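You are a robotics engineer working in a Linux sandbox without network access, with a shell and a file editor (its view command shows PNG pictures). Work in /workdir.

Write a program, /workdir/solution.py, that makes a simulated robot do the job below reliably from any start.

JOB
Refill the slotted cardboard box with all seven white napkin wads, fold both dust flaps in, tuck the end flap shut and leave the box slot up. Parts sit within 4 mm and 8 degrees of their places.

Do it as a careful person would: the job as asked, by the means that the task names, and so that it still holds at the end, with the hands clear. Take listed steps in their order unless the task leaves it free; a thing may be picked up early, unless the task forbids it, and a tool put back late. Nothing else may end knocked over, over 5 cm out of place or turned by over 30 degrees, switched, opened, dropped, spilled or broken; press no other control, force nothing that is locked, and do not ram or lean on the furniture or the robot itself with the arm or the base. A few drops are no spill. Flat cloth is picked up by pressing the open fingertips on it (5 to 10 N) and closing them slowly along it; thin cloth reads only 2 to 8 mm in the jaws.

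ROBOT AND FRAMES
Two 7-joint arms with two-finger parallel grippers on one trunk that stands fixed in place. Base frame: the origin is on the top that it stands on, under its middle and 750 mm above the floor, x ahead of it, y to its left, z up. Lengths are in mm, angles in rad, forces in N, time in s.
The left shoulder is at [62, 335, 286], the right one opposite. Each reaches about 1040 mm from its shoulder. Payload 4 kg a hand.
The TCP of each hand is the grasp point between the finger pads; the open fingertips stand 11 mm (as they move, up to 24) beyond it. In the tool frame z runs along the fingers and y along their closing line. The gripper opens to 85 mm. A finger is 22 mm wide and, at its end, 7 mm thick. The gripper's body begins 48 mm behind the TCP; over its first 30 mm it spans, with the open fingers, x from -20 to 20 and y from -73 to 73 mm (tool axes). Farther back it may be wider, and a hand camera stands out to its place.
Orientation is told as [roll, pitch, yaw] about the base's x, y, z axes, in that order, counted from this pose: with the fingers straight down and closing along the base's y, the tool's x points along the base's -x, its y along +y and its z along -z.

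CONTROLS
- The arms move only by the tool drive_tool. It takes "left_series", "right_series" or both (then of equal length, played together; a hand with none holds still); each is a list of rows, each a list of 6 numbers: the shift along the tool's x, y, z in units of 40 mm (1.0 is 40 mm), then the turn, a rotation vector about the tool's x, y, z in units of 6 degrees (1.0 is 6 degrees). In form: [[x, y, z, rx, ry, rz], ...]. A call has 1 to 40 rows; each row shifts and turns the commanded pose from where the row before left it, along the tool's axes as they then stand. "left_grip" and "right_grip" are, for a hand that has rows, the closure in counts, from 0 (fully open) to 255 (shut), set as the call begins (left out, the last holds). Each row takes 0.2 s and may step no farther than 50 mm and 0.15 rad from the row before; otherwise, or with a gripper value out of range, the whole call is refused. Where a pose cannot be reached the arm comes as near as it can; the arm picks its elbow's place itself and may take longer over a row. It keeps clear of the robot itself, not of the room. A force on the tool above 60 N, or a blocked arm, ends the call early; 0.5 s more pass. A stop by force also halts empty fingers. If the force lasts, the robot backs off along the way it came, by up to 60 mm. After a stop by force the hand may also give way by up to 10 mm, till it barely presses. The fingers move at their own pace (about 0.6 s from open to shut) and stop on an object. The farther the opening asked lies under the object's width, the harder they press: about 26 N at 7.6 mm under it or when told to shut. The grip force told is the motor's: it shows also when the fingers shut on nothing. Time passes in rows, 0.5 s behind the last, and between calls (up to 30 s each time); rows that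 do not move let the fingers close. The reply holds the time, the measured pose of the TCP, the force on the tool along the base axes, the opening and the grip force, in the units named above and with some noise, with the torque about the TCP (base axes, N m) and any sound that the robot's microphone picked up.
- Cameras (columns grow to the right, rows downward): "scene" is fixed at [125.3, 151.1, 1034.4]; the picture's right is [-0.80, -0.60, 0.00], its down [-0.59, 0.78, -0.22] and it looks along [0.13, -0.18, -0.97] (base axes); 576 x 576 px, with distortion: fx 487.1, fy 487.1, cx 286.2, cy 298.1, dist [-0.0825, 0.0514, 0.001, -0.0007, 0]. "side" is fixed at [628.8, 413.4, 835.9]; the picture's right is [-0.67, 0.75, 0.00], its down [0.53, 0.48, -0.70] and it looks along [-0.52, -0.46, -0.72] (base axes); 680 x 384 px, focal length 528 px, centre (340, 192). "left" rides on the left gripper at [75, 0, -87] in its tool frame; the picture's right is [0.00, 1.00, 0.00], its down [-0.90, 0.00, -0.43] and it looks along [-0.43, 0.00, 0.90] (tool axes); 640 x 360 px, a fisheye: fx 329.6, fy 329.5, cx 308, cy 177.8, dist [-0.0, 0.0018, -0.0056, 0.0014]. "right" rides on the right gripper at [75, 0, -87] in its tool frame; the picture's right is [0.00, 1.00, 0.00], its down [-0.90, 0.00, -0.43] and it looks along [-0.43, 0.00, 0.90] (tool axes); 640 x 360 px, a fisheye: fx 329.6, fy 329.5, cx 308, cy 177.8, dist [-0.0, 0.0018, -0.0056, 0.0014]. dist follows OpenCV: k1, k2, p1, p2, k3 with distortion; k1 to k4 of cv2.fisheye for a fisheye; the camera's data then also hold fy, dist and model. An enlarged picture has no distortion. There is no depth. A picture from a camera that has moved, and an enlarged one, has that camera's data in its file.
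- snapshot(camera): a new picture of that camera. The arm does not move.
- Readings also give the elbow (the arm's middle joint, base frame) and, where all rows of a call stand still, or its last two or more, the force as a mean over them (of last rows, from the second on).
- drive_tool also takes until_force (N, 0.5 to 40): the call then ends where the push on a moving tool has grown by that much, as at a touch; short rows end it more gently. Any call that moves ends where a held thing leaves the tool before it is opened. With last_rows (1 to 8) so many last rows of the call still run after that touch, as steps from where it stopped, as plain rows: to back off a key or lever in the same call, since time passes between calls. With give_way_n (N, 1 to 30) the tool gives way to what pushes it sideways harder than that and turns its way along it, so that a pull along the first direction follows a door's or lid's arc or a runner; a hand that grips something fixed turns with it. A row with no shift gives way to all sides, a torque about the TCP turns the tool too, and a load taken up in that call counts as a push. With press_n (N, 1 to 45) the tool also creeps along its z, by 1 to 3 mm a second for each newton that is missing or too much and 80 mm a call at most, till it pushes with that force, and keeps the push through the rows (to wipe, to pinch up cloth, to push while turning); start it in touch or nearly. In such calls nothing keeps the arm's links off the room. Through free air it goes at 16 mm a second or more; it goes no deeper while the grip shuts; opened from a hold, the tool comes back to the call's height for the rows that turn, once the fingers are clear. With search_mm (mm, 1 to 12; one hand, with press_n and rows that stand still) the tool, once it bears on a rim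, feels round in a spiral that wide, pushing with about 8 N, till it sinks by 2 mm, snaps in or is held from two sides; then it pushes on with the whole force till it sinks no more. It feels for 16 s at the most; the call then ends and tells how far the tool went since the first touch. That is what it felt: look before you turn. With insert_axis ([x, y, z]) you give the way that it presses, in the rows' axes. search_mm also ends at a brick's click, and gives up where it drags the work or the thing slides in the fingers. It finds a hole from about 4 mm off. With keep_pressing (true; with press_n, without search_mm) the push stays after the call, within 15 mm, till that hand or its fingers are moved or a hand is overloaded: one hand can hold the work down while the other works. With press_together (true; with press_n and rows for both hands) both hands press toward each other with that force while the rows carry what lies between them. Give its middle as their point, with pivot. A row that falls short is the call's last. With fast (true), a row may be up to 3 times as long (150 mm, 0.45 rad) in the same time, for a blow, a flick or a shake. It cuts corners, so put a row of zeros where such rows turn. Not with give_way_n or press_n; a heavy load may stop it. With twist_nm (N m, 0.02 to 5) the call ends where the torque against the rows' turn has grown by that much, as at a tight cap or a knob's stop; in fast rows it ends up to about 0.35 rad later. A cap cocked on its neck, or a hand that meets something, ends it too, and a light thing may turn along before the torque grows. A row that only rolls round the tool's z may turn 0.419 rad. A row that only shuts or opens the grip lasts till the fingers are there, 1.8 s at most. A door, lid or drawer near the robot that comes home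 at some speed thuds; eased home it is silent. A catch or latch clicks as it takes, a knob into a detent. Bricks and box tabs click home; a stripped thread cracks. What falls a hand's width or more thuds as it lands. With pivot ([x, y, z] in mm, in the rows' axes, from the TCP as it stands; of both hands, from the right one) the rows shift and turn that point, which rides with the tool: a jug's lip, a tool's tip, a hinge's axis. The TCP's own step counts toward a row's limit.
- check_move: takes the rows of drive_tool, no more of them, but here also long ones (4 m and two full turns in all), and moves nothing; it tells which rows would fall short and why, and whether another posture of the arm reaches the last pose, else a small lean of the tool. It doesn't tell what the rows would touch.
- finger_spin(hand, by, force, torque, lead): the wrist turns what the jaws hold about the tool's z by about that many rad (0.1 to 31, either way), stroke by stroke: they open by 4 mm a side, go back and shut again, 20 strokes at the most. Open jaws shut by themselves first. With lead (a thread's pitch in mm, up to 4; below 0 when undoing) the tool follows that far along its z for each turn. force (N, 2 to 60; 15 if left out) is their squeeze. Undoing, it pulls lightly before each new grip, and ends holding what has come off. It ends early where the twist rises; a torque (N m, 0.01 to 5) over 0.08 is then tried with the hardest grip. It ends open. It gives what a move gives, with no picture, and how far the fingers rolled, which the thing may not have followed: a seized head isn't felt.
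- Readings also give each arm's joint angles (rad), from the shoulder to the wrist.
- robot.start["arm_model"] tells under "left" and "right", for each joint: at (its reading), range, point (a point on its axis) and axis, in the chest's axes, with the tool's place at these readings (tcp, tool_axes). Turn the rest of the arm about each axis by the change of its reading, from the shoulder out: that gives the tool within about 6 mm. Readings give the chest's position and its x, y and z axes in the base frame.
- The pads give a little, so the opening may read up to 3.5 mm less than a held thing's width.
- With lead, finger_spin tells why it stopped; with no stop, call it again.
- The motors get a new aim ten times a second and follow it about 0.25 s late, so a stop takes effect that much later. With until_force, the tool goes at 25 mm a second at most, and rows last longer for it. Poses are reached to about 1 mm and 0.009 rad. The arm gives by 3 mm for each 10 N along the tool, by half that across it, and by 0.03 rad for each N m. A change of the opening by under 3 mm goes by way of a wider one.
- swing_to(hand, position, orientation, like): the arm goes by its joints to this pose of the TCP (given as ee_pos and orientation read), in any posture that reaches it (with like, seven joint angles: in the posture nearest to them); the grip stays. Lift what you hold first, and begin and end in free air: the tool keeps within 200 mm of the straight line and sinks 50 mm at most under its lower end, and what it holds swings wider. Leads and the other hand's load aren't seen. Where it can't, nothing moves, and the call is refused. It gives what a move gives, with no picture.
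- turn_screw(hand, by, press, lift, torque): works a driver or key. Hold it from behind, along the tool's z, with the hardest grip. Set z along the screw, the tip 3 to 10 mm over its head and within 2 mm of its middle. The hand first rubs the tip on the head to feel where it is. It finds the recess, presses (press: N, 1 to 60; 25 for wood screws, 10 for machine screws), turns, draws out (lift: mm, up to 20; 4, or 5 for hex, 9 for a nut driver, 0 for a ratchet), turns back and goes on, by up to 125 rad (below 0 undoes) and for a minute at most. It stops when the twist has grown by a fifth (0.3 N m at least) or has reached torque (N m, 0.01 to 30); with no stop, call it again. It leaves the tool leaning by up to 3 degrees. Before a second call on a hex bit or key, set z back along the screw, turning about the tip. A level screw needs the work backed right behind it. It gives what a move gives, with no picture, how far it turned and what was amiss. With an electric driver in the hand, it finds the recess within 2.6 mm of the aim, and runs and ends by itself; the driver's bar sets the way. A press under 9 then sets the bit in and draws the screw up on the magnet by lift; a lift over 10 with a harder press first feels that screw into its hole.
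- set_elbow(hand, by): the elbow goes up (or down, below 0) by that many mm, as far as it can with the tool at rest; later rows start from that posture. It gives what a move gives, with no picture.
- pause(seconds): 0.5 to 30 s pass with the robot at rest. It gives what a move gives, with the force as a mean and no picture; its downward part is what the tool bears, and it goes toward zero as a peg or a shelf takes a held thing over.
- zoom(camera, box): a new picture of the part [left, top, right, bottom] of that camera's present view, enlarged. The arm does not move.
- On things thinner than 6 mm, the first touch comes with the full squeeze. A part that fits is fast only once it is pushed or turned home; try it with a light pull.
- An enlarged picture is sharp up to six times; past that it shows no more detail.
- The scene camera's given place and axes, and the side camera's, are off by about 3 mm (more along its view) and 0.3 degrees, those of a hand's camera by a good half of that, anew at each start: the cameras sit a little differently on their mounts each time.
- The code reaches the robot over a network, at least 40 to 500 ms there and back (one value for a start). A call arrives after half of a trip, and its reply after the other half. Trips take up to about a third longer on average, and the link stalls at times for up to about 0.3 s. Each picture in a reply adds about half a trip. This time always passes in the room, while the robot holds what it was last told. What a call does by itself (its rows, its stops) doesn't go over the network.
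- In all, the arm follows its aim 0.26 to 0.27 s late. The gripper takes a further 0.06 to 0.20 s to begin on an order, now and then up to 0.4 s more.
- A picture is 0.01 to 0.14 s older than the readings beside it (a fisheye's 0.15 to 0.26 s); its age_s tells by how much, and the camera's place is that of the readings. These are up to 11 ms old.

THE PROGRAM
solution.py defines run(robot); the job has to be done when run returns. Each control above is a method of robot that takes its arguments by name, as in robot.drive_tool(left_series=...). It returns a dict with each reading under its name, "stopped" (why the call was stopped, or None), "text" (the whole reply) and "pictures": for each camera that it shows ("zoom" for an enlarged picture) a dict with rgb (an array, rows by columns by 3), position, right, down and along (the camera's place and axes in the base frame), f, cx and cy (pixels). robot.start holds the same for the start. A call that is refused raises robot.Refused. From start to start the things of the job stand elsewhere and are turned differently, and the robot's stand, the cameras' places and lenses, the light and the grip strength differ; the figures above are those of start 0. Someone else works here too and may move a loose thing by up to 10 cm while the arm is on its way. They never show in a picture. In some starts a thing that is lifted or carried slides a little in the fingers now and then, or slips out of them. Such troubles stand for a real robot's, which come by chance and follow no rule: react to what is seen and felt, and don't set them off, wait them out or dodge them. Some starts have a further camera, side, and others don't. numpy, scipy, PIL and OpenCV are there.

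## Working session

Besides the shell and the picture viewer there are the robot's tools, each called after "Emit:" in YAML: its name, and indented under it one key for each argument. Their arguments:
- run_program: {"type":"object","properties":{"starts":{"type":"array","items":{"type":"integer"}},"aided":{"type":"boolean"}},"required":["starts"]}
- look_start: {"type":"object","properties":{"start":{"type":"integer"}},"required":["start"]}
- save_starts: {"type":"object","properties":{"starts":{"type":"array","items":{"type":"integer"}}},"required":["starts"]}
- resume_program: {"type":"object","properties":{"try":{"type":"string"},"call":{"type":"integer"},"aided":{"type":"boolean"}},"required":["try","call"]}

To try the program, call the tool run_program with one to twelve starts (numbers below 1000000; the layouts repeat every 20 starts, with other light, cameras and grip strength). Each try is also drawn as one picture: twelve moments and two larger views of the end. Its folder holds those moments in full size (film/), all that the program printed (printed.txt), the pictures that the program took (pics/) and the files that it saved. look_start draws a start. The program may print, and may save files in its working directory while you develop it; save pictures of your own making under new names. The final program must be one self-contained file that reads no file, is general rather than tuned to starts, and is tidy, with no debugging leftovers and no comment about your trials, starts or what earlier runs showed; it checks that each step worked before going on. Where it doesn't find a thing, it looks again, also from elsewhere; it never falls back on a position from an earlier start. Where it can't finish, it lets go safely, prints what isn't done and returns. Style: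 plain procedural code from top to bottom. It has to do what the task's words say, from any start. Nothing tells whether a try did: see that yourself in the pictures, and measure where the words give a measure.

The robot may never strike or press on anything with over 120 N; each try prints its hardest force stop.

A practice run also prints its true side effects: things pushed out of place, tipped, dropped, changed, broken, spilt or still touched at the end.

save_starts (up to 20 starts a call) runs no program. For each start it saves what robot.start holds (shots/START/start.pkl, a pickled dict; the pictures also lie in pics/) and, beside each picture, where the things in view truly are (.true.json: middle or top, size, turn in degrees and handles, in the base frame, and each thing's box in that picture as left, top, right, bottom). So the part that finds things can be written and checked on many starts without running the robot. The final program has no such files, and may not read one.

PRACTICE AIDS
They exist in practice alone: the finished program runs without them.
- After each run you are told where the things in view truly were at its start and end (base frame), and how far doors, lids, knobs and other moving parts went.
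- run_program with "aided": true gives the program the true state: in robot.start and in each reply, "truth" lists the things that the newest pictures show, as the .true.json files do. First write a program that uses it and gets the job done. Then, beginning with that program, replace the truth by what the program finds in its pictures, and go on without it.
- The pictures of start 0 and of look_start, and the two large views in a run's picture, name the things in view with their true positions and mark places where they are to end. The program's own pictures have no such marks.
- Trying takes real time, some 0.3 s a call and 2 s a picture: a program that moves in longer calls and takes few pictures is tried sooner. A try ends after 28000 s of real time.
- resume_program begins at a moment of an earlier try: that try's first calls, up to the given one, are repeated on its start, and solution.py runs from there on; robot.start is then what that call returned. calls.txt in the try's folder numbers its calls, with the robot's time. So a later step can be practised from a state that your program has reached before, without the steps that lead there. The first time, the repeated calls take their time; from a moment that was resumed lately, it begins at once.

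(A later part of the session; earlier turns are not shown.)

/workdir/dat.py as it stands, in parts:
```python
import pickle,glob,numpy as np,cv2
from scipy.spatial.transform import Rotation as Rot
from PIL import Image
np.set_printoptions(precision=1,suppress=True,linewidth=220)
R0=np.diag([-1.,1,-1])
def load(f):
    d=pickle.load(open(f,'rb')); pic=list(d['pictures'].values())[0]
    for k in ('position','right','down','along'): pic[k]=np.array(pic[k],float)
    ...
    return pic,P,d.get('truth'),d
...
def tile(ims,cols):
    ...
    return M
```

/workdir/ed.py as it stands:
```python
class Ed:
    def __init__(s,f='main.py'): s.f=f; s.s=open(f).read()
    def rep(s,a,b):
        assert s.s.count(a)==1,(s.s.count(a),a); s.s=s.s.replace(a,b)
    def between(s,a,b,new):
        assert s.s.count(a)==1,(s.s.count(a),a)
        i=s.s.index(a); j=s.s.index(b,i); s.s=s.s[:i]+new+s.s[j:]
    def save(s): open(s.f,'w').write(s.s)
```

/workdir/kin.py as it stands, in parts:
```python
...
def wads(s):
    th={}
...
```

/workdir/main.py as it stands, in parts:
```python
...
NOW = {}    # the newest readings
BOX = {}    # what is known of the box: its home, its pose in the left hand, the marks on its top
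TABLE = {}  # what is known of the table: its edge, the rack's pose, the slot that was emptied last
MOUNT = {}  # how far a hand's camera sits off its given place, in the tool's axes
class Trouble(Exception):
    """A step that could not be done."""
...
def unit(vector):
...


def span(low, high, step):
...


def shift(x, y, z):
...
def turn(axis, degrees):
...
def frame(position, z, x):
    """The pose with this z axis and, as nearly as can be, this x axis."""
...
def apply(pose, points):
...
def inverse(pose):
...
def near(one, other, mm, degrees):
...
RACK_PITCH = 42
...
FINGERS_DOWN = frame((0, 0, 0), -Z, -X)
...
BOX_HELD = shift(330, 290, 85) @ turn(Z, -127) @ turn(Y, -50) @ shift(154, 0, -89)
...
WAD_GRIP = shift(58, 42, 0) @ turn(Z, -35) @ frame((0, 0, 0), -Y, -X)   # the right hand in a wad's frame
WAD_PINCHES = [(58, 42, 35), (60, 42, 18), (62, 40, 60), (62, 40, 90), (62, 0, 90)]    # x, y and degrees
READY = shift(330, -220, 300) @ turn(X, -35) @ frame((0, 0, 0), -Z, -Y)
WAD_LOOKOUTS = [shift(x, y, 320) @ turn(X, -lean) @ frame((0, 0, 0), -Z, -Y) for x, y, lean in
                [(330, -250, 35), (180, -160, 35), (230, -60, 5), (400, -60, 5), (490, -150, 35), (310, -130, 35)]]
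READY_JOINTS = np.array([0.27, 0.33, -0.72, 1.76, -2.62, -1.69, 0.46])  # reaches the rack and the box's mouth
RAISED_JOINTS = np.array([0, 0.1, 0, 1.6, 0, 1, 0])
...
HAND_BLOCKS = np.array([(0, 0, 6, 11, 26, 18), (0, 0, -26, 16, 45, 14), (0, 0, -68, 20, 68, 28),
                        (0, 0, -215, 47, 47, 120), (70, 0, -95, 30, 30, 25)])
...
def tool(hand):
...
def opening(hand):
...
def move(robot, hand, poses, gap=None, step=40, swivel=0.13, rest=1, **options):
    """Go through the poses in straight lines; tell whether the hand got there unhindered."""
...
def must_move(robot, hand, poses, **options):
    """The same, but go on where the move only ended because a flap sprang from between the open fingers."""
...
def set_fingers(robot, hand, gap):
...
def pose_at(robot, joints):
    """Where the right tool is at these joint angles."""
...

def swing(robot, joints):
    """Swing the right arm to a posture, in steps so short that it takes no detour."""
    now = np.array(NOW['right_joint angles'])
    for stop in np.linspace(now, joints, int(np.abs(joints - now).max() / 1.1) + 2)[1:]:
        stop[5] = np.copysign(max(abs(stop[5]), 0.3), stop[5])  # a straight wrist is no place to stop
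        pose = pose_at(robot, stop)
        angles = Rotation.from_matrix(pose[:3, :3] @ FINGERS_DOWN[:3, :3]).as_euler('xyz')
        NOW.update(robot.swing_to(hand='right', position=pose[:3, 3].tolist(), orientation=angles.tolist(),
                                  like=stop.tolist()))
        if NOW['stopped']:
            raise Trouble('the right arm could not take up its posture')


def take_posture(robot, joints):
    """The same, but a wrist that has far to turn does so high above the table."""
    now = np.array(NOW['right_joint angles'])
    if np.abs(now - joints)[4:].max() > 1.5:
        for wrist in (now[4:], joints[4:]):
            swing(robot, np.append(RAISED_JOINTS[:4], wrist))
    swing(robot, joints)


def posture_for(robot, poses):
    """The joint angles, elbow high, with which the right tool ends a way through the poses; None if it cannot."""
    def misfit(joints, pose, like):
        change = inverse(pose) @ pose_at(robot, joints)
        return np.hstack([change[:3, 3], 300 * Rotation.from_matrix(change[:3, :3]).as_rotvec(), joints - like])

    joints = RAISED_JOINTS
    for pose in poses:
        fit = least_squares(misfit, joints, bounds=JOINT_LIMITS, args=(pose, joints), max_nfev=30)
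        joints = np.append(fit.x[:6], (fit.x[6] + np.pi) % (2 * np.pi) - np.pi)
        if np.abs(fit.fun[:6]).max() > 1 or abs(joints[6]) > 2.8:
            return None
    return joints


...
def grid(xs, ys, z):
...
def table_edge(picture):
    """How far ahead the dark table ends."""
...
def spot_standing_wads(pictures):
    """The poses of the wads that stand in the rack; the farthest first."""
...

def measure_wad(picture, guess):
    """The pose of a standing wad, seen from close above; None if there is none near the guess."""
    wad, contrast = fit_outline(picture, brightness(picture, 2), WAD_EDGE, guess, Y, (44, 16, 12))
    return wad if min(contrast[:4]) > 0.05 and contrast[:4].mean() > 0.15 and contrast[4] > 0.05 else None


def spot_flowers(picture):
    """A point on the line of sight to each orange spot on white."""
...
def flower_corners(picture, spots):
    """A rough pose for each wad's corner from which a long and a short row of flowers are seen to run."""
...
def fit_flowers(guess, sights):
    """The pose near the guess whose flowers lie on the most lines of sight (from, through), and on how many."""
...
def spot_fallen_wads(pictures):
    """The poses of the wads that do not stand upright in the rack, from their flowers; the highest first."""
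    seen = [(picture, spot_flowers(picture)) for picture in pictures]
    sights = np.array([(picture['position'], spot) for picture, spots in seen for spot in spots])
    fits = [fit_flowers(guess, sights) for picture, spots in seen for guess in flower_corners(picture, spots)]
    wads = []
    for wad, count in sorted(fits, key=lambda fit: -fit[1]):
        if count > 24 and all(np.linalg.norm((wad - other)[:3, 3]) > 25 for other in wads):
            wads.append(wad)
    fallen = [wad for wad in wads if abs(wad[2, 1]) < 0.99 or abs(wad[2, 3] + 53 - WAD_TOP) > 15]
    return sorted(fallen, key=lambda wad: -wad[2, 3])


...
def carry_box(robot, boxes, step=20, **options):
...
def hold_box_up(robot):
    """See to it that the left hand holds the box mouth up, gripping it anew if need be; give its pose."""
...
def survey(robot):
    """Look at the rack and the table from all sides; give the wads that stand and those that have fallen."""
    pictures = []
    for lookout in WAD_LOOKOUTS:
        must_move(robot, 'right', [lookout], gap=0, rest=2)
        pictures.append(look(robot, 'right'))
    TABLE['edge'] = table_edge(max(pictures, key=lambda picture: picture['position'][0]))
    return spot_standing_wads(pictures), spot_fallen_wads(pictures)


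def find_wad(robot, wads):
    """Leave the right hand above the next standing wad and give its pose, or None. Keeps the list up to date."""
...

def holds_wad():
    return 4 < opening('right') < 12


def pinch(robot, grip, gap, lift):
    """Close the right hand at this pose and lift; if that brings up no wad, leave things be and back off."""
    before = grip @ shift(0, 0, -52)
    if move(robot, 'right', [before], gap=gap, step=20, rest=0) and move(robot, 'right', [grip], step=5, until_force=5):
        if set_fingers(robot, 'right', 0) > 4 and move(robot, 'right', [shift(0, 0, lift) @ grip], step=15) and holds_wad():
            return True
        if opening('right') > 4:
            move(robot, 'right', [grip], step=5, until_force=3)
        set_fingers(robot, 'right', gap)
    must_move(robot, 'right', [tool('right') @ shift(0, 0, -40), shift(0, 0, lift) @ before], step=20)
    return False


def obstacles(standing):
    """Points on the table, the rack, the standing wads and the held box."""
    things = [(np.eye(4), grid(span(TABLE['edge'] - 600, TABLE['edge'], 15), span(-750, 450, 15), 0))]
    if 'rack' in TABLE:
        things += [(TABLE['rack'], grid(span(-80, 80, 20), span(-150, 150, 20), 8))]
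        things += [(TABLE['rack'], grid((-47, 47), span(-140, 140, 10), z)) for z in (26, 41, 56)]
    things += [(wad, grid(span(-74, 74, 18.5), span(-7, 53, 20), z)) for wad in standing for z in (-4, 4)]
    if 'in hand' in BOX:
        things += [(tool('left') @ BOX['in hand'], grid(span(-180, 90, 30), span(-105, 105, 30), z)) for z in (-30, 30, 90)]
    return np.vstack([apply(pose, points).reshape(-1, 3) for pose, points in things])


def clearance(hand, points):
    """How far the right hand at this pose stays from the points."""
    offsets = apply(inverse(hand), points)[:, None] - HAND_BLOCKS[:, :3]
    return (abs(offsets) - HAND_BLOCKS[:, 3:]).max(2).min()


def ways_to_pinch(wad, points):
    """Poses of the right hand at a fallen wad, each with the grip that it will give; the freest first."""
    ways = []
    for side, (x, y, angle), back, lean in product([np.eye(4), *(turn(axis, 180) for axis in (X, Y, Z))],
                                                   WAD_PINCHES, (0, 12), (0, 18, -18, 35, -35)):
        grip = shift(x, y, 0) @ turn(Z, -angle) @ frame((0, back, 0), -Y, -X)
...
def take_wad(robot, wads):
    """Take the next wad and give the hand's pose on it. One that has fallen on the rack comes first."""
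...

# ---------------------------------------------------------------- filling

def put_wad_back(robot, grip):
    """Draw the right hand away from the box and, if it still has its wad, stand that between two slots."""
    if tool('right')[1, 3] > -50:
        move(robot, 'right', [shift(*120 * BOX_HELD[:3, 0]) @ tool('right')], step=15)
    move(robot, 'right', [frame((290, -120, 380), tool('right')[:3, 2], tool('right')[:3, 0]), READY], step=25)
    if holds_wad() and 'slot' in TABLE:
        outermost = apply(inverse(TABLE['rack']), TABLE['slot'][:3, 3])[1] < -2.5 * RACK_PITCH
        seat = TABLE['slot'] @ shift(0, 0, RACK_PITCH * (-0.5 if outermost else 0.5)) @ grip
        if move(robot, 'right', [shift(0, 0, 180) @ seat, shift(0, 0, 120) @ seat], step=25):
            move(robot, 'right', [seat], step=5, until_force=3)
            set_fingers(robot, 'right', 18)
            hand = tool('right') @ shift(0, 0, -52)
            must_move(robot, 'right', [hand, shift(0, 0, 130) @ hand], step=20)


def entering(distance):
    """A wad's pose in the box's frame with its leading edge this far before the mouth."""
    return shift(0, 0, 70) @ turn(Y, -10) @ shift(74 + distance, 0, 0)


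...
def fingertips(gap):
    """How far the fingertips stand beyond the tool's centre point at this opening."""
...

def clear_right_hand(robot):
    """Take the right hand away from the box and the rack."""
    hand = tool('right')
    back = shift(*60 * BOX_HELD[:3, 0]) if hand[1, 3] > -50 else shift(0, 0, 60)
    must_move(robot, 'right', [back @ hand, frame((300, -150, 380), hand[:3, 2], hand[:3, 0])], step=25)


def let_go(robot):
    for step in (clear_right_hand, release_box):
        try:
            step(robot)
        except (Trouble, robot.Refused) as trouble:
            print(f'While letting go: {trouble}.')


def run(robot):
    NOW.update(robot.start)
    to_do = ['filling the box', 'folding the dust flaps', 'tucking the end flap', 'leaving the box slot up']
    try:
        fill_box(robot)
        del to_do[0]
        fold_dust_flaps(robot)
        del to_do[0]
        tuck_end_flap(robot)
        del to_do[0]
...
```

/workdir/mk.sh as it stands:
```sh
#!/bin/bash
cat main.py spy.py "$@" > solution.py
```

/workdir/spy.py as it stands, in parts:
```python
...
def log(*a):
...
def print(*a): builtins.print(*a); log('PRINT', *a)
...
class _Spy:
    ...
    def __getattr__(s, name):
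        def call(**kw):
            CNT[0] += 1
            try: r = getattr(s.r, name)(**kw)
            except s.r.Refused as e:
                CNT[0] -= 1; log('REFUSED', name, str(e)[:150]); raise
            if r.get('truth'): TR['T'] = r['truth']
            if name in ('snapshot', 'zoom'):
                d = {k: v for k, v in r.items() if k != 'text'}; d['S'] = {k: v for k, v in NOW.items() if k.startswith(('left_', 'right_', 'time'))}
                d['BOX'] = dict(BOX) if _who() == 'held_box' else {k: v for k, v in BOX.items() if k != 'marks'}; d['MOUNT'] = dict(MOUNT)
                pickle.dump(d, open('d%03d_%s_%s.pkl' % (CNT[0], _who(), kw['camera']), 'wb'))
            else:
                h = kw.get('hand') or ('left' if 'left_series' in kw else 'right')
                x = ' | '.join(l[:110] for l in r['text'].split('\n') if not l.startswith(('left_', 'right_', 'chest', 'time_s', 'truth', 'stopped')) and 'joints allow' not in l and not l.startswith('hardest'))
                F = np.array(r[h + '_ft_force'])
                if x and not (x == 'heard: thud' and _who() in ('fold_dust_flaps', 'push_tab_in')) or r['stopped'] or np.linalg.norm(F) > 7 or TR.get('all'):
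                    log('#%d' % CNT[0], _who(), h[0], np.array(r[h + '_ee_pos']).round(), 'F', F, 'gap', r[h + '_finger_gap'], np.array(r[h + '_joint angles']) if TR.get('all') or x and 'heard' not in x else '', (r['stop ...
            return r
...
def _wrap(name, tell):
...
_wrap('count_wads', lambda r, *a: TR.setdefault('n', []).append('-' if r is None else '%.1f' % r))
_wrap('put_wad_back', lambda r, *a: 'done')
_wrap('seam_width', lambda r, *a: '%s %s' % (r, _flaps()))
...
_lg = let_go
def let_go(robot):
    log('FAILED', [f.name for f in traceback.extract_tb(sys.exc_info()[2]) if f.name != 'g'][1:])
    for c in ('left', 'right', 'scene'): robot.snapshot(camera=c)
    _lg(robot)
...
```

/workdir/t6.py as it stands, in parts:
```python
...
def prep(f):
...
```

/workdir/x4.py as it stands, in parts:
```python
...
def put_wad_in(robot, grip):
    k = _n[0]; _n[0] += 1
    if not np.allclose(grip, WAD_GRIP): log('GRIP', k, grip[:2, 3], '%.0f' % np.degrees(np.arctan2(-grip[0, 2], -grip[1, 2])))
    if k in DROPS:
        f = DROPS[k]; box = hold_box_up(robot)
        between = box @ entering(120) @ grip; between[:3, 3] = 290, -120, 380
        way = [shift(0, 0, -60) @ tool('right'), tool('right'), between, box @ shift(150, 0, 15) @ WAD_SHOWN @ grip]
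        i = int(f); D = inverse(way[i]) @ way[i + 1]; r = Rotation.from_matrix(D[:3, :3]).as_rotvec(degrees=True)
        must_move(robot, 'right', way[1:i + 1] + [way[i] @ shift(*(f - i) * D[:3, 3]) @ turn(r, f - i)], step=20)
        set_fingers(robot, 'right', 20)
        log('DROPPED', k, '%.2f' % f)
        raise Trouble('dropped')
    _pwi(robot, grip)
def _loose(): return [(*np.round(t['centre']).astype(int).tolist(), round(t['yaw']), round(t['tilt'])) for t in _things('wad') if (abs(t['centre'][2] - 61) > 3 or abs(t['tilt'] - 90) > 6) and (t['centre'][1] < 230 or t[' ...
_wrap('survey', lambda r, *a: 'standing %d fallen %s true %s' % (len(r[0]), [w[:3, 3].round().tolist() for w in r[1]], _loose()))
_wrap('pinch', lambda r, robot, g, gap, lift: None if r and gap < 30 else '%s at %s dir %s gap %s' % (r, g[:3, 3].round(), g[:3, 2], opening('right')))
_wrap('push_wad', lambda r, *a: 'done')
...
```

```bash
cd /workdir; for s in 0 1 3 4; do echo == $s; cut -c1-200 runs/033_start$s/log.txt | grep -v -e calibrate -e grip_box; done
```

```text
== 0
 58 #38 survey standing 7 fallen [] true []
 74 DROPPED 0 0.69
 78 #48 put_wad_back done
 91 #63 survey standing 6 fallen [[365.0, -139.0, 98.0], [230.0, -156.0, 61.0]] true [(364, -138, 98, 92, 60)]
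128 #75 pinch True at [338. -76. 144.] dir [ 0.2 -0.3 -0.9] gap 8.4
138 REFUSED swing_to it found no way there; nothing moved
138 PRINT Stopped: it found no way there; nothing moved. Not done: filling the box, folding the dust flaps, tucking the end flap, leaving the box slot up.
138 FAILED ['fill_box', 'take_wad', 'take_posture', 'swing', 'call', 'call', '_answer']
138 #82 clear_right_hand r [ 337. -158.  384.] F [-0.2  0.1  0. ] gap 8.4 [-0.1 -0.7 -0.5  2.5 -0.5  0.2 -2.2] stopped in row 23 (right hand): the arm was blocked (forearm on something outside); the c
144 PRINT While letting go: the right arm did not get where it was sent.
144 #83 release_box l [182. 150. 115.] F [ 0.2 -0.1 -0.6] gap 48.0 [-0.1  0.7 -1.6  2.4  1.   1.   1. ]  stops so far: 1
150 #85 release_box l [183. 148.  91.] F [ 0.3 -0.5  0.9] gap 48.0 [ 0.   0.8 -1.4  2.5  1.1  0.9  0.9]  stops so far: 1
153 #86 set_fingers l [183. 148.  91.] F [ 0.1  0.3 -0.2] gap 65.8 [ 0.   0.8 -1.4  2.5  1.1  0.9  0.9]  stops so far: 1
155 #87 release_box l [183. 148. 230.] F [-0.1  0.1 -0.4] gap 65.8 [-0.3  0.7 -2.   2.2  0.6  1.3  1.2]  stops so far: 1
157 END bo 62 fr 111 re 111 tu 43 -
== 1
 62 #35 survey standing 7 fallen [] true []
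 81 DROPPED 0 0.72
 85 #45 put_wad_back done
101 #60 survey standing 7 fallen [] true []
164 #87 set_fingers r [255.  -4. 381.] F [ 0.4  0.9 -0.4] gap 20.4   heard: thud
166 DROPPED 2 2.55
174 #89 put_wad_back done
192 #104 survey standing 5 fallen [[275.0, 110.0, 7.0]] true [(278, 209, 70, -127, 50), (273, 112, 4, 100, 180)]
411 #206 survey standing 0 fallen [[275.0, 110.0, 7.0]] true [(277, 209, 70, -127, 50), (273, 112, 4, 100, 180), (282, 213, 75, -127, 50), (285, 219, 81, -127, 50), (288, 225, 86, -127, 50)]
437 #211 push_wad done
457 #225 survey standing 0 fallen [[486.0, 121.0, 9.0]] true [(484, 123, 4, 90, 180)]
494 #236 pinch True at [532.  49.  11.] dir [-0.5  0.8 -0.3] gap 8.4
502 REFUSED swing_to it found no way there; nothing moved
502 PRINT Stopped: it found no way there; nothing moved. Not done: filling the box, folding the dust flaps, tucking the end flap, leaving the box slot up.
502 FAILED ['fill_box', 'take_wad', 'take_posture', 'swing', 'call', 'call', '_answer']
502 #242 clear_right_hand r [ 399. -166.  453.] F [0.7 0.6 0.1] gap 8.4 [-0.4 -0.6 -0.4  2.5 -2.1  0.5  1. ]  right hand out of reach, approached as far as the arm can: row 19 (row 19: joint 4 at its 
508 PRINT While letting go: the right arm did not get where it was sent.
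514 #245 release_box l [182. 145.  92.] F [ 0.  -0.6  0.5] gap 48.1  stopped in row 12 (left hand): the force on the tool changed by as much as was asked; the commanded pose now l 
522 END bo 68 fr 104 re 104 tu 45 - 1.0 1.0 2.0 3.0 4.0 5.0 6.0
== 3
 58 #36 survey standing 7 fallen [] true []
 75 #45 set_fingers r [ 387. -122.  297.] F [ 0.   0.1 -0.2] gap 20.3   heard: thud
 76 DROPPED 0 1.43
 80 #46 put_wad_back done
 93 #61 survey standing 7 fallen [] true []
 98 #63 measure_wad None [ 0.   0.4 -0.1  3.4  3.3  1.4]
101 #67 pinch r [ 417. -100.  140.] F [0.6 0.  1.2] gap 23.9  stopped in row 5 (right hand): the force on the tool changed by as much as was asked; the commanded pose now l 
105 #68 pinch False at [ 415. -123.  103.] dir [-0.  -0.6 -0.8] gap 23.9
119 #81 survey standing 6 fallen [] true []
126 #85 pinch r [414. -98. 140.] F [-0.7 -0.8  1.4] gap 23.8  stopped in row 4 (right hand): the force on the tool changed by as much as was asked; the commanded pose now l 
129 #86 pinch False at [ 415. -123.  103.] dir [-0.  -0.6 -0.8] gap 23.8
143 #99 survey standing 6 fallen [] true []
149 #103 pinch r [ 414. -100.  141.] F [0.  0.  0.7] gap 24.1  stopped in row 4 (right hand): the force on the tool changed by as much as was asked; the commanded pose now l 
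153 #104 pinch False at [ 415. -124.  103.] dir [-0.  -0.6 -0.8] gap 24.1
167 #117 survey standing 6 fallen [] true []
173 #121 pinch r [ 375. -102.  134.] F [-0.5  0.1  2.6] gap 23.8  stopped in row 6 (right hand): the force on the tool changed by as much as was asked; the commanded pose now l 
177 #122 pinch False at [ 374. -122.  103.] dir [-0.  -0.6 -0.8] gap 23.8
191 #135 survey standing 7 fallen [] true []
197 #139 pinch r [416. -97. 140.] F [0.5 0.2 0.8] gap 24.0  stopped in row 4 (right hand): the force on the tool changed by as much as was asked; the commanded pose now l 
201 #140 pinch False at [ 415. -124.  103.] dir [-0.  -0.6 -0.8] gap 24.0
215 #153 survey standing 8 fallen [] true []
220 #155 measure_wad [406. -50.] err [-3.  -3.  -0.9] yaw -0.8 [ 6.  11.9  8.1  5.9  9.1  0. ]
233 #164 set_fingers r [334. -76. 327.] F [-0.1  0.4 -0.5] gap 20.4   heard: thud
235 DROPPED 1 1.64
238 #165 put_wad_back done
252 #180 survey standing 6 fallen [] true [(333, -51, 60, -110, 51)]
310 #209 measure_held_wad off [-7.8 -0. ] -3.5 err [-0.2  0.5 -0.1] yaw 0.5 677651051030202
331 #220 measure_wad [ 332. -176.] err [-0.8  0.  -0.4] yaw -0.8 [5.  8.4 4.6 3.2 0.6 5.5]
348 #229 measure_held_wad off [ 0.2 -4.7] 3.5 err [-0.4 -0.8 -0.2] yaw 1.1 066665404030303
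386 #249 measure_held_wad off [ 3.  -7.1] 5.7 err [-0.7 -0.7  0.2] yaw 1.0 005666504040300
461 #287 measure_held_wad off [  6.8 -24.5] 8.7 err [ 0.5 -0.1  0.5] yaw 0.4 000466505040100
491 #308 survey standing 0 fallen [[344.0, -25.0, 5.0]] true [(343, -25, 9, -109, 3), (276, 207, 72, -127, 51), (280, 212, 78, -127, 51), (283, 218, 83, -127, 51), (288, 222, 88, -127, 51), (291, 229,
502 #311 push_wad r [409. -20.  19.] F [0.3 0.7 0.4] gap 60.4  stopped in row 35 (right hand): the force on the tool changed by as much as was asked; the commanded pose now  
513 #312 push_wad done
530 #326 survey standing 0 fallen [[478.0, -27.0, 5.0]] true [(476, -27, 8, -97, 3)]
548 #330 push_wad done
572 #346 survey standing 0 fallen [[538.0, -26.0, 1.0]] true [(535, -26, 4, -90, 0)]
608 #357 pinch True at [577. -87.   3.] dir [-0.4  0.7 -0.6] gap 8.7
615 REFUSED swing_to it found no way there; nothing moved
615 PRINT Stopped: it found no way there; nothing moved. Not done: filling the box, folding the dust flaps, tucking the end flap, leaving the box slot up.
615 FAILED ['fill_box', 'take_wad', 'take_posture', 'swing', 'call', 'call', '_answer']
615 #363 clear_right_hand r [ 385. -159.  436.] F [-0.3  0.2  0.1] gap 8.7 [-0.1 -0.6 -0.2  2.5 -2.   0.4  1.1]  right hand out of reach, approached as far as the arm can: row 18 (row 18: joint 4 at i
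620 PRINT While letting go: the right arm did not get where it was sent.
625 #365 track_box moved [ 0.1 -0.7 -4.2] [-0.7 -0.   0.2] c [ 0.1 -0.9 -0.2] hinge [ 0.2 -0.7 -0.2] gap 47.8 34.3 bo 68 fr 104 re 104 tu 45
632 END bo 68 fr 104 re 104 tu 45 - - 1.0 2.0 3.0 4.0 5.1 6.0
== 4
 56 #35 survey standing 7 fallen [] true []
112 DROPPED 1 1.66
116 #63 put_wad_back done
131 #78 survey standing 5 fallen [[276.0, 5.0, 4.0]] true [(277, 207, 72, -127, 50), (276, 6, 4, 143, 180)]
148 #86 pinch False at [ 314. -145.  103.] dir [-0.  -0.6 -0.8] gap 23.9
162 #99 survey standing 5 fallen [[276.0, 5.0, 4.0]] true [(277, 207, 72, -127, 50), (276, 6, 4, 143, 180)]
184 #110 measure_held_wad off [-6.4  0.8] -4.7 err [0.7 0.6 0.2] yaw -0.0 777553063130201
220 #128 set_fingers r [278. -79. 381.] F [-0.4  0.   0.8] gap 20.2   heard: thud
222 DROPPED 3 2.19
226 #129 put_wad_back done
241 #144 survey standing 3 fallen [[340.0, 20.0, 12.0], [276.0, 5.0, 5.0]] true [(277, 207, 73, -127, 50), (276, 6, 4, 143, 180), (276, 216, 78, -127, 50), (340, 21, 13, 69, 180)]
302 #173 measure_held_wad off [-9.1 -1.8] -3.5 err [0.9 0.6 0.3] yaw 0.5 677654053030201
372 #212 survey standing 0 fallen [[340.0, 21.0, 11.0], [276.0, 5.0, 5.0]] true [(277, 207, 72, -127, 50), (276, 6, 4, 143, 180), (276, 216, 78, -127, 50), (340, 21, 13, 69, 180), (286, 217, 83, -127,
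382 #215 push_wad r [274.  48.  27.] F [-0.3 -0.3  0.9] gap 60.5  stopped in row 7 (right hand): the force on the tool changed by as much as was asked; the commanded pose now l 
387 #216 push_wad done
403 #229 survey standing 0 fallen [[339.0, 20.0, 13.0], [276.0, 4.0, 6.0]] true [(276, 6, 4, 143, 180), (340, 21, 13, 69, 180)]
412 #232 push_wad r [273.  46.  27.] F [-0.6 -0.2  0.9] gap 60.7  stopped in row 6 (right hand): the force on the tool changed by as much as was asked; the commanded pose now l 
416 #233 push_wad done
432 #246 survey standing 0 fallen [[339.0, 20.0, 12.0], [275.0, 5.0, 4.0]] true [(275, 6, 4, 143, 180), (339, 21, 13, 69, 180)]
442 #249 push_wad r [272.  46.  27.] F [-2.1  0.2  1.3] gap 60.1  stopped in row 6 (right hand): the force on the tool changed by as much as was asked; the commanded pose now l 
447 #250 push_wad done
462 #263 survey standing 0 fallen [[339.0, 20.0, 13.0], [275.0, 4.0, 5.0]] true [(275, 6, 4, 144, 180), (339, 21, 13, 69, 180)]
484 #268 push_wad done
502 #282 survey standing 0 fallen [[469.0, 127.0, 12.0]] true [(411, 110, 4, 153, 180), (469, 128, 13, 73, 180)]
529 #291 pinch r [509.  42.  35.] F [-0.2  1.2  1.5] gap 42.5  stopped in row 6 (right hand): the force on the tool changed by as much as was asked; the commanded pose now l 
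534 #292 pinch False at [492.  60.  15.] dir [-0.5  0.6 -0.6] gap 42.5
564 #309 survey standing 0 fallen [[469.0, 127.0, 13.0]] true [(411, 110, 4, 153, 180), (469, 128, 13, 73, 180)]
591 #318 pinch r [506.  42.  34.] F [-0.6  0.3  1.1] gap 42.1  stopped in row 7 (right hand): the force on the tool changed by as much as was asked; the commanded pose now l 
596 #319 pinch False at [492.  60.  17.] dir [-0.5  0.6 -0.6] gap 42.3
626 #336 survey standing 0 fallen [[469.0, 127.0, 13.0]] true [(411, 110, 4, 153, 180), (469, 128, 13, 73, 180)]
653 #345 pinch r [506.  43.  33.] F [-0.1  1.2  2.5] gap 42.2  stopped in row 8 (right hand): the force on the tool changed by as much as was asked; the commanded pose now l 
658 #346 pinch False at [492.  60.  16.] dir [-0.5  0.6 -0.6] gap 42.2
688 #363 survey standing 0 fallen [[469.0, 127.0, 13.0]] true [(411, 110, 4, 153, 180), (469, 128, 13, 73, 180)]
715 #372 pinch r [505.  42.  33.] F [-0.5  1.1  1.3] gap 41.7  stopped in row 7 (right hand): the force on the tool changed by as much as was asked; the commanded pose now l 
720 #373 pinch False at [491.  60.  16.] dir [-0.5  0.6 -0.6] gap 41.7
750 #390 survey standing 0 fallen [[469.0, 128.0, 12.0]] true [(411, 110, 4, 153, 180), (469, 128, 13, 73, 180)]
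777 #399 pinch r [508.  41.  34.] F [-1.  -0.1  2. ] gap 41.4  stopped in row 7 (right hand): the force on the tool changed by as much as was asked; the commanded pose now l 
783 #400 pinch False at [492.  61.  15.] dir [-0.5  0.6 -0.6] gap 41.4
783 PRINT Stopped: no further wad could be taken. Not done: filling the box, folding the dust flaps, tucking the end flap, leaving the box slot up.
783 FAILED ['fill_box', 'take_wad']
792 #406 track_box moved [ 0.8 -1.   1.2] [ 0.  -0.2 -0.2] c [-0.2  0.4 -0.1] hinge [0.7 0.9 0.3] gap 48.1 37.6 bo 69 fr 103 re 103 tu 45
792 #407 release_box l [182. 148.  90.] F [ 0.7 -1.1  2. ] gap 48.1  stopped in row 12 (left hand): the force on the tool changed by as much as was asked; the commanded pose now l 
800 END bo 69 fr 103 re 103 tu 45 1.0 1.0 2.1 2.0 3.1 4.1 5.0
```

```bash
cd /workdir && python3 - <<'EOF'
from dat import *
for s in (0,1,3):
    f=sorted(glob.glob('runs/033_start%d/d*let_go_right.pkl'%s))[0]
    pic,P,T,d=load(f); print(s,d['S']['right_joint angles'],P['right'][0],P['right'][1][:,2].round(2).tolist())
EOF
sed -n 74,82p runs/033_start0/calls.txt | cut -c1-250; sed -n 235,242p runs/033_start1/calls.txt | cut -c1-250
```

```text
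0 [0.021, 0.098, 0.017, 1.604, -0.698, 0.394, -1.614] [ 684.3 -250.5  535.9] [0.88, 0.25, -0.41]
1 [-0.023, 0.105, -0.028, 1.597, -1.381, 0.377, 0.524] [ 697.4 -215.2  604.7] [0.91, 0.37, -0.19]
3 [-0.031, 0.106, -0.033, 1.588, -1.225, 0.468, 0.469] [ 684.3 -197.   584.6] [0.86, 0.43, -0.26]
74 125.2 s drive_tool
75 128.4 s drive_tool
76 130.8 s swing_to
77 133.2 s swing_to
78 138.3 s swing_to
79 138.4 s snapshot
80 138.5 s snapshot
81 138.6 s snapshot
82 144.5 s drive_tool
235 490.6 s drive_tool
236 494.0 s drive_tool
237 497.7 s swing_to
238 501.7 s swing_to
239 502.2 s snapshot
240 502.6 s snapshot
241 503.0 s snapshot
242 508.0 s drive_tool
```

```bash
cd /workdir && cat > x5.py <<'EOF'
def track(robot, joints):
    now = np.array(NOW['right_joint angles'])
    off = tool('right')[:3,3] - pose_at(robot, now)[:3,3]
    way = [shift(*off) @ pose_at(robot, j) for j in np.linspace(now, joints, int(np.abs(joints - now).max() / 0.1) + 2)[1:]]
    return move(robot, 'right', way, step=45, swivel=0.14)
def tp(robot, joints):
    now = np.array(NOW['right_joint angles']); t = NOW['time_s']
    swing(robot, np.append(RAISED_JOINTS[:4], now[4:]))
    ok = track(robot, np.append(RAISED_JOINTS[:4], joints[4:])); j = np.array(NOW['right_joint angles'])
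    log('  tracked', ok, j, 'want', joints[4:], '%.0fs' % (NOW['time_s'] - t))
    if np.abs(j - joints)[4:].max() < 1.2: swing(robot, joints)
def experiment(robot):
    NOW.update(robot.start); hold_box_up(robot); tp(robot, READY_JOINTS); take_wad(robot, [])
    for w in [(-0.7,1.7,0.6),(-0.8,1.8,-2.5),(0.3,1.9,-0.7),(0.8,1.4,2.2),(0.2,1.4,-2.5),(-0.3,0.9,-2.7),(0,1.9,1.1)]:
        j = np.array([-0.3,0.3,-0.2,1.2,*w])
        try:
            tp(robot, j); tp(robot, READY_JOINTS); log(w, np.array(NOW['right_joint angles']), opening('right'))
        except (Trouble, robot.Refused) as e: log(w, 'TROUBLE', np.array(NOW['right_joint angles']))
EOF
./mk.sh x5.py; python3 -c "import solution"
```

```text
(no output)
```

Emit:
run_program:
  starts: [0]
  aided: true

```text
start 0: the program ran to its end; ended at 271 s after 90 calls; force stops 0; side effects: napkin box is still touched; wad is still touched; picture: runs/034_start0/film.png
truly, at the start (base frame, mm): slotted cardboard box middle [180.0, 81.0, 41.0], turned 88.0 degrees; white napkin wad middle [388.0, -145.0, 61.0], turned 92.0 degrees; white napkin wad middle [346.0, -147.0, 61.0], turned 92.0 degrees; white napkin wad middle [304.0, -148.0, 61.0], turned 92.0 degrees; white napkin wad middle [262.0, -149.0, 61.0], turned 92.0 degrees; white napkin wad middle [220.0, -156.0, 61.0], turned 91.0 degrees; white napkin wad middle [178.0, -153.0, 61.0], turned 92.0 degrees; white napkin wad middle [136.0, -152.0, 61.0], turned 92.0 degrees; wooden peg rack middle [262.0, -149.0, 28.0], turned 92.0 degrees; front dust flap middle [244.0, -27.0, 39.0], turned to 111.6 degrees (shut 0.0, open 120.0); tuck tab middle [175.0, -77.0, 47.0], turned to 41.9 degrees (shut 0.0, open 80.0)
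truly, at the end (base frame, mm): slotted cardboard box middle [281.0, 228.0, 104.0], turned 53.0 degrees; white napkin wad middle [322.0, -284.0, 261.0], turned 90.0 degrees; white napkin wad middle [346.0, -146.0, 61.0], turned 92.0 degrees; white napkin wad middle [304.0, -148.0, 61.0], turned 92.0 degrees; white napkin wad middle [262.0, -149.0, 61.0], turned 92.0 degrees; white napkin wad middle [220.0, -156.0, 61.0], turned 91.0 degrees; white napkin wad middle [178.0, -154.0, 61.0], turned 92.0 degrees; white napkin wad middle [136.0, -153.0, 61.0], turned 92.0 degrees; front dust flap middle [293.0, 133.0, 184.0], turned to 107.2 degrees (shut 0.0, open 120.0); rear dust flap middle [187.0, 213.0, 185.0], turned to 107.2 degrees (shut 0.0, open 120.0); box end flap middle [222.0, 150.0, 186.0], turned to 65.0 degrees (shut 0.0, open 90.0); tuck tab middle [220.0, 146.0, 229.0], turned to 44.9 degrees (shut 0.0, open 80.0); wooden peg rack middle [262.0, -149.0, 28.0], turned 92.0 degrees
truly, parts that move: front dust flap turns from 0 (shut) to 120 (open) degrees: 111.6 at the start, 107.2 to 111.7 on the way, 107.2 at the end; tuck tab turns from 0 (shut) to 80 (open) degrees: 41.9 at the start, 41.9 to 44.9 on the way, 44.9 at the end; rear dust flap turns from 0 (shut) to 120 (open) degrees: 111.7 at the start, 107.2 to 111.8 on the way, 107.2 at the end; box end flap turns from 0 (shut) to 90 (open) degrees: 60.5 at the start, 60.5 to 65 on the way, 65 at the end
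```

```bash
cd /workdir && cut -c1-200 runs/034_start0/log.txt
```

```text
 14 #11 calibrate_camera [0.5 2.9 0.2]
 21 #18 grip_box c [-0.1  0.2  0. ] hinge [0.9 0.8 0. ]
 47   tracked True [ 0.1  0.1  0.1  1.6 -2.6 -1.7  0.5] want [-2.6 -1.7  0.5] 19s
 87   tracked True [-0.1  0.1 -0.1  1.6 -0.7  1.7  0.6] want [-0.7  1.7  0.6] 10s
 98   tracked True [-0.   0.1 -0.   1.6 -2.6 -1.7  0.5] want [-2.6 -1.7  0.5] 10s
100 (-0.7, 1.7, 0.6) [ 0.3  0.3 -0.7  1.8 -2.6 -1.7  0.5] 8.4
112   tracked True [-0.   0.1 -0.1  1.6 -0.8  1.8 -2.5] want [-0.8  1.8 -2.5] 11s
124   tracked True [-0.1  0.1 -0.1  1.6 -2.6 -1.7  0.5] want [-2.6 -1.7  0.5] 10s
126 (-0.8, 1.8, -2.5) [ 0.3  0.3 -0.7  1.8 -2.6 -1.7  0.5] 8.4
137   tracked True [ 0.1  0.1  0.1  1.6  0.3  1.9 -0.7] want [ 0.3  1.9 -0.7] 11s
149   tracked True [ 0.1  0.1  0.2  1.6 -2.6 -1.7  0.5] want [-2.6 -1.7  0.5] 10s
152 (0.3, 1.9, -0.7) [ 0.3  0.3 -0.7  1.8 -2.6 -1.7  0.5] 8.4
170   tracked True [0.1 0.1 0.1 1.6 0.8 1.4 2.2] want [0.8 1.4 2.2] 18s
188   tracked True [ 0.1  0.1  0.1  1.6 -2.6 -1.7  0.5] want [-2.6 -1.7  0.5] 17s
191 (0.8, 1.4, 2.2) [ 0.3  0.3 -0.7  1.8 -2.6 -1.7  0.5] 8.4
203   tracked True [ 0.2  0.1  0.2  1.6  0.2  1.4 -2.5] want [ 0.2  1.4 -2.5] 12s
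217   tracked True [ 0.2  0.1  0.2  1.6 -2.6 -1.7  0.5] want [-2.6 -1.7  0.5] 11s
220 (0.2, 1.4, -2.5) [ 0.3  0.3 -0.7  1.8 -2.6 -1.7  0.5] 8.4
230   tracked True [ 0.2  0.1  0.3  1.6 -0.3  0.9 -2.7] want [-0.3  0.9 -2.7] 10s
242   tracked True [ 0.3  0.1  0.3  1.6 -2.6 -1.7  0.5] want [-2.6 -1.7  0.5] 10s
246 (-0.3, 0.9, -2.7) [ 0.3  0.3 -0.7  1.8 -2.6 -1.7  0.5] 8.4
256   tracked True [-0.   0.1 -0.   1.6 -0.   1.9  1.1] want [0.  1.9 1.1] 11s
268   tracked True [ 0.3  0.1  0.3  1.6 -2.6 -1.7  0.5] want [-2.6 -1.7  0.5] 10s
271 (0, 1.9, 1.1) [ 0.3  0.3 -0.7  1.8 -2.6 -1.7  0.5] 8.4
271 END bo 65 fr 107 re 107 tu 45
```

```bash
cd /workdir && python3 - <<'EOF'
from ed import Ed
e=Ed()
e.between("def swing(","def posture_for",'''def swing(robot, joints):
    """Swing the right arm to a posture, in steps so short that it takes no detour."""
    now = np.array(NOW['right_joint angles'])
    for stop in np.linspace(now, joints, int(np.abs(joints - now).max() / 1.1) + 2)[1:]:
        pose = pose_at(robot, stop)
        angles = Rotation.from_matrix(pose[:3, :3] @ FINGERS_DOWN[:3, :3]).as_euler('xyz')
        NOW.update(robot.swing_to(hand='right', position=pose[:3, 3].tolist(), orientation=angles.tolist(),
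                                  like=stop.tolist()))
        if NOW['stopped']:
            raise Trouble('the right arm could not take up its posture')


def take_posture(robot, joints):
    """The same, but a wrist that has far to turn, or has to bend the other way, does so high above the table."""
    for _ in range(3):
        wrist = np.array(NOW['right_joint angles'][4:])
        if np.abs(wrist - joints[4:]).max() < 1.8 and wrist[1] * joints[5] > 0:
            swing(robot, joints)
            return
        swing(robot, np.append(RAISED_JOINTS[:4], wrist))
        way = np.linspace(NOW['right_joint angles'], np.append(RAISED_JOINTS[:4], joints[4:]), 30)
        off = shift(*(tool('right') - pose_at(robot, way[0]))[:3, 3])
        move(robot, 'right', [off @ pose_at(robot, stop) for stop in way[1:]], step=45, swivel=0.14)
    raise Trouble('the right wrist could not be turned round')


''')
e.between("def holds_wad","# ---------------------------------------------------------------- filling",'''def holds_wad():
    return 4 < opening('right') < 12


def untried(hand):
    return not any(near(hand, pose, 20, 20) for pose in TABLE['tried in vain'])


def pinch(robot, wad, hand, gap):
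    """Close the right hand at this pose and draw the wad up; if none comes, leave things be and back off."""
    across = wad[:3, 2] if abs(wad[2, 2]) < 0.8 else np.zeros(3)
    out = shift(*70 * unit(Z - across[2] * across))
    up, before = shift(0, 0, max(60, 230 - (out @ hand)[2, 3])) @ out, hand @ shift(0, 0, -52)
    if move(robot, 'right', [before], gap=gap, step=20, rest=0) and move(robot, 'right', [hand], step=5, until_force=5):
        set_fingers(robot, 'right', 0)
    if 4 < opening('right') < 18 and move(robot, 'right', [out @ hand, up @ hand], step=15) and holds_wad():
        return True
    if near(tool('right'), hand, 60, 20) or opening('right') > 4:
        TABLE['tried in vain'].append(hand)
    if NOW['right_grasp_force'] > 5 and opening('right') > 4:
        move(robot, 'right', [out @ hand] * int(tool('right')[2, 3] > (out @ hand)[2, 3]) + [hand], step=5, until_force=3)
    set_fingers(robot, 'right', gap)
    must_move(robot, 'right', [tool('right') @ shift(0, 0, -40), up @ before], step=20)
    return False


def obstacles(wad, wads):
    """Points on the table, the rack, the held box and the other wads."""
    things = [(np.eye(4), grid(span(TABLE['edge'] - 600, TABLE['edge'], 15), span(-750, 450, 15), 0))]
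    if 'rack' in TABLE:
        things += [(TABLE['rack'], grid(span(-80, 80, 20), span(-150, 150, 20), 8))]
        things += [(TABLE['rack'], grid((-47, 47), span(-140, 140, 10), z)) for z in (26, 41, 56)]
    if 'in hand' in BOX:
        box = tool('left') @ BOX['in hand']
        things += [(box, grid(span(-180, 90, 30), span(-105, 105, 30), z)) for z in (-30, 30, 90)]
    things += [(other, grid(span(-74, 74, 18.5), span(-53, 53, 21.2), z)) for other in wads for z in (-4, 4)
               if other is not wad]
    return np.vstack([apply(pose, points).reshape(-1, 3) for pose, points in things])


def clearance(hand, points):
    """How far the right hand at this pose stays from the points."""
    offsets = apply(inverse(hand), points)[:, None] - HAND_BLOCKS[:, :3]
    return (abs(offsets) - HAND_BLOCKS[:, 3:]).max(2).min()


def ways_to_pinch(wad, points):
    """Poses of the right hand at a fallen wad, each with the grip that it will give; the freest first."""
    ways, sides = [], [np.eye(4), turn(X, 180), turn(Y, 180), turn(Z, 180)]
    for side, (x, y, angle), back, lean in product(sides, WAD_PINCHES, (0, 12), (0, 18, -18, 35, -35)):
        grip = shift(x, y, 0) @ turn(Z, -angle) @ frame((0, back, 0), -Y, -X)
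        hand = wad @ side @ grip @ shift(0, 0, 5) @ turn(X, lean) @ shift(0, 0, -5)
        if hand[2, 2] < 0.1 and untried(hand):
            room = min(clearance(hand @ shift(0, 0, -distance), points) for distance in (0, 25, 52))
            if room > -3:
                ways.append((min(room, 8) - abs(lean) / 12 - back / 6 - angle / 30, hand, grip))
    return [way[1:] for way in sorted(ways, key=lambda way: -way[0])]


def plan_pinch(robot, fallen, wads):
    """The first of the fallen wads that the right hand can get at: with the hand's pose, grip and posture above it."""
    for wad in fallen:
        for hand, grip in ways_to_pinch(wad, obstacles(wad, wads)):
            before, up = hand @ shift(0, 0, -52), shift(0, 0, max(130, 230 - hand[2, 3]))
            joints = posture_for(robot, [hand, before, up @ hand, up @ before])
            if joints is not None:
                return wad, hand, grip, joints
    return None


def ways_to_push(wad):
    """Directions and distances that bring a lying wad to the table's edge, or first out of the rack's line."""
    rack, to_edge = TABLE['rack'], TABLE['edge'] - 17 - wad[0, 3]
    aside, behind, _ = apply(inverse(rack), wad[:3, 3])
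    ahead = -rack[:3, 1] if abs(aside) < 220 and to_edge > 70 else X
    sideways = [(side * rack[:3, 0], 185 - side * aside) for side in (np.sign(aside), -np.sign(aside))]
    return [(ahead, to_edge / ahead[0])] + sideways if abs(aside) > 120 or behind < -150 else sideways


def push_wad(robot, fallen):
    """Push a wad that cannot be pinched where it lies, with the open fingertips on a side, which squares it."""
    for wad, (way, distance) in ((wad, way) for wad in fallen for way in ways_to_push(wad)):
        inward, half = max(((sign * wad[:3, k], half) for sign in (1, -1) for k, half in ((0, 74), (1, 53))),
                           key=lambda side: side[0] @ way + 0.3 * (side[1] < 60))
        middle = frame((*wad[:2, 3], 0), Z, inward)
        x, _, z = apply(inverse(middle), wad[:3, 3] - half * inward)
        behind = frame((x - 11, 0, fingertips(60) + max(2.5, z - 5)), -Z, X if inward[1] < 0.7 else -X)
        start, points = middle @ shift(-8, 0, 0) @ behind, obstacles(wad, fallen)
        if untried(start) and clearance(start, points[points[:, 2] > 0]) > 0:
            TABLE['tried in vain'].append(start)
            if move(robot, 'right', [shift(0, 0, 200) @ start, shift(0, 0, 25) @ start], gap=60, step=25):
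                goal = frame(middle[:3, 3] + distance * way, Z, way)
                move(robot, 'right', [start, middle @ behind, goal @ behind], step=5, swivel=0.03, until_force=4)
            hand = shift(*-5 * way) @ tool('right')
            move(robot, 'right', [hand, frame((*hand[:2, 3], 270), hand[:3, 2], hand[:3, 0])], step=25)
            return


def take_wad(robot, wads):
    """Take the next wad and give the hand's pose on it.

    Wads that have fallen on the rack come first, then those that stand, then those on the table.
    """
    TABLE['tried in vain'] = []
    for _ in range(9):
        take_posture(robot, READY_JOINTS)
        wads[:], fallen = (wads, []) if wads else survey(robot)
        every = fallen + wads
        wads[:] = [wad for wad in wads if untried(wad @ WAD_GRIP)]
        first = [wad for wad in fallen if wad[2, 3] > 30] if wads else every
        if first and 'in hand' in BOX:
            carry_box(robot, [shift(20, 120, 80) @ BOX_HELD])
        plan = plan_pinch(robot, first, every)
        if plan:
            wad, hand, grip, joints = plan
            wads.clear()
            take_posture(robot, joints)
            if pinch(robot, wad, hand, 42):
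                take_posture(robot, READY_JOINTS)
                return grip
        elif wads:
            wad = find_wad(robot, wads)
            if wad is not None and pinch(robot, wad, wad @ WAD_GRIP, 24):
                return WAD_GRIP
            wads.clear()
        elif 'rack' in TABLE:
            push_wad(robot, fallen)
    raise Trouble('no further wad could be taken')


''')
e.between("def put_wad_back","def entering",'''def clear_right_hand(robot):
    """Take the right hand away from the box or the rack, to where it is ready for either."""
    hand = tool('right')
    if hand[1, 3] > -50 and NOW['right_joint angles'][5] < 0:
        back = max(0, 185 - apply(inverse(BOX_HELD), hand[:3, 3])[0]) * BOX_HELD[:3, 0]
        move(robot, 'right', [shift(*back) @ hand, frame(MIDWAY, hand[:3, 2], hand[:3, 0]), READY], step=20)
    else:
        move(robot, 'right', [shift(0, 0, max(0, 250 - hand[2, 3])) @ hand], step=20)
    take_posture(robot, READY_JOINTS)


def put_wad_back(robot, grip=WAD_GRIP):
    """If the right hand still has a wad, stand that in the rack, in the wide space between two slots."""
    if holds_wad() and 'slot' in TABLE:
        outermost = apply(inverse(TABLE['rack']), TABLE['slot'][:3, 3])[1] < -2.5 * RACK_PITCH
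        seat = TABLE['slot'] @ shift(0, 0, RACK_PITCH * (-0.5 if outermost else 0.5)) @ grip
        if move(robot, 'right', [shift(0, 0, 180) @ seat, shift(0, 0, 120) @ seat], step=25):
            move(robot, 'right', [seat], step=5, until_force=3)
            set_fingers(robot, 'right', 18)
            hand = tool('right') @ shift(0, 0, -52)
            must_move(robot, 'right', [hand, shift(0, 0, 130) @ hand], step=20)


''')
e.rep("    between[:3, 3] = 290, -120, 380\n","    between[:3, 3] = MIDWAY\n")
e.rep("WAD_LOOKOUTS = [","MIDWAY = 290, -120, 380                                                 # between the rack and the held box\nWAD_LOOKOUTS = [")
e.rep("            put_wad_back(robot, grip)\n","            clear_right_hand(robot)\n            put_wad_back(robot, grip)\n")
i=e.s.rindex("def clear_right_hand"); j=e.s.index("def let_go"); e.s=e.s[:i]+e.s[j:]
e.rep("for step in (clear_right_hand, release_box):","for step in (clear_right_hand, put_wad_back, release_box):")
e.rep("""    TABLE['edge'] = table_edge(max(pictures, key=lambda picture: picture['position'][0]))
    return spot_standing_wads(pictures), spot_fallen_wads(pictures)
""","""    TABLE['edge'] = table_edge(max(pictures, key=lambda picture: picture['position'][0]))
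    fallen = spot_fallen_wads(pictures)
    return [wad for wad in spot_standing_wads(pictures) if not any(edge_of(wad, other) for other in fallen)], fallen
""")
e.rep("""def measure_wad(""","""def edge_of(standing, fallen):
    \"\"\"Whether what looks like a standing wad's upper edge belongs to this fallen one.\"\"\"
    return np.all(abs(apply(inverse(fallen) @ standing, 53 * Y)) < (90, 70, 10))


def measure_wad(""")
e.rep("abs(wad[2, 1]) < 0.99 or","abs(wad[2, 1]) < 0.97 or")
e.rep("TABLE = {}  # what is known of the table: its edge, the rack's pose, the slot that was emptied last","TABLE = {}  # what is known of the table: its edge, the rack, the slot emptied last, poses tried in vain")
e.save()
s=open('x4.py').read()
s=s.replace("lambda r, robot, g, gap, lift:","lambda r, robot, w, g, gap:").replace("(t['centre'][1] < 230 or t['centre'][2] < 60)","(t['centre'][1] < 190 or t['centre'][2] < 50)")
open('x4.py','w').write(s)
s=open('spy.py').read().replace("_wrap('put_wad_back', lambda r, *a: 'done')","_wrap('put_wad_back', lambda r, *a: 'gap %s' % opening('right'))").replace("not l.startswith('hardest')","not l.startswith(('hardest', 'stops so far'))")
open('spy.py','w').write(s)
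EOF
cat > t14.py <<'EOF'
from t6 import *
import sys,itertools
def surveys(run):
    fs=sorted(glob.glob(run+'/d*survey_right.pkl')); return [fs[i:i+6] for i in range(0,len(fs),6)]
if __name__=='__main__':
  for s,k in ((0,1),(3,1),(3,7)):
    ps=[prep(f) for f in surveys('runs/033_start%d'%s)[k]]; P=[p for p,_ in ps]
    seen = [(picture, spot_flowers(picture)) for picture in P]
    sights = np.array([(picture['position'], spot) for picture, spots in seen for spot in spots])
    for picture,spots in seen:
        for g in flower_corners(picture,spots):
            w,c=fit_flowers(g,sights); print(s,k,len(spots),w[:3,3],'lean %.0f'%np.degrees(np.arccos(abs(w[2,1]))),c)
    save(tile([p['rgb'] for p in P],3),'v/s%d_%d.png'%(s,k),0.7)
EOF
python3 t14.py
```

```text
0 1 34 [276.9 -95.7 258.7] lean 74 1
0 1 94 [ 184.1 -153.9   61.7] lean 4 38
0 1 94 [306.3 -93.8 279.2] lean 68 1
0 1 94 [295.6 -98.2 264.4] lean 70 3
0 1 94 [ 229.5 -156.5   61.1] lean 9 28
0 1 94 [324.  -94.8 277.8] lean 65 2
0 1 94 [ 359.8 -168.5  266. ] lean 64 3
0 1 94 [361.7 -97.7 280.2] lean 68 0
0 1 94 [ 365.5 -138.7   97.8] lean 30 50
0 1 94 [374.1 -84.1 279. ] lean 65 0
0 1 94 [390.5 -95.  256.1] lean 71 2
0 1 133 [ 336.6 -190.5  285.4] lean 71 1
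0 1 133 [ 334.6 -121.7  285.8] lean 71 2
0 1 133 [ 352.  -122.6  285.8] lean 69 2
0 1 133 [ 265.4 -148.6   61.4] lean 1 25
0 1 133 [ 365.8 -138.6   98.8] lean 30 45
0 1 74 [ 233.7 -110.5  282.1] lean 68 1
3 1 96 [ 266.7 -140.4  284.5] lean 68 2
3 1 96 [ 292.1 -142.9  274.9] lean 73 4
3 1 107 [ 376.7 -212.8  279.1] lean 72 4
3 1 107 [ 393.7 -207.3  282.3] lean 59 2
3 1 107 [ 414.9 -215.4  278.6] lean 60 2
3 1 91 [ 252.  -190.3  278.1] lean 62 1
3 7 94 [ 246.3 -212.3  281.5] lean 67 0
3 7 94 [ 269.8 -138.4  276.6] lean 72 2
3 7 94 [ 272.2 -129.7  276.9] lean 66 3
3 7 94 [ 272.9 -217.4  267.1] lean 70 0
3 7 138 [ 367.7 -208.7  289.7] lean 82 3
3 7 138 [ 327.7 -165.9  119.6] lean 57 13
3 7 138 [ 393.5 -207.8  291.6] lean 60 6
3 7 138 [ 423.4 -213.7  296.8] lean 71 0
3 7 91 [ 257.7 -118.   290.3] lean 56 7
3 7 91 [ 261.  -203.2  276.9] lean 56 1
3 7 91 [ 261.9 -189.8  282.8] lean 59 3
```

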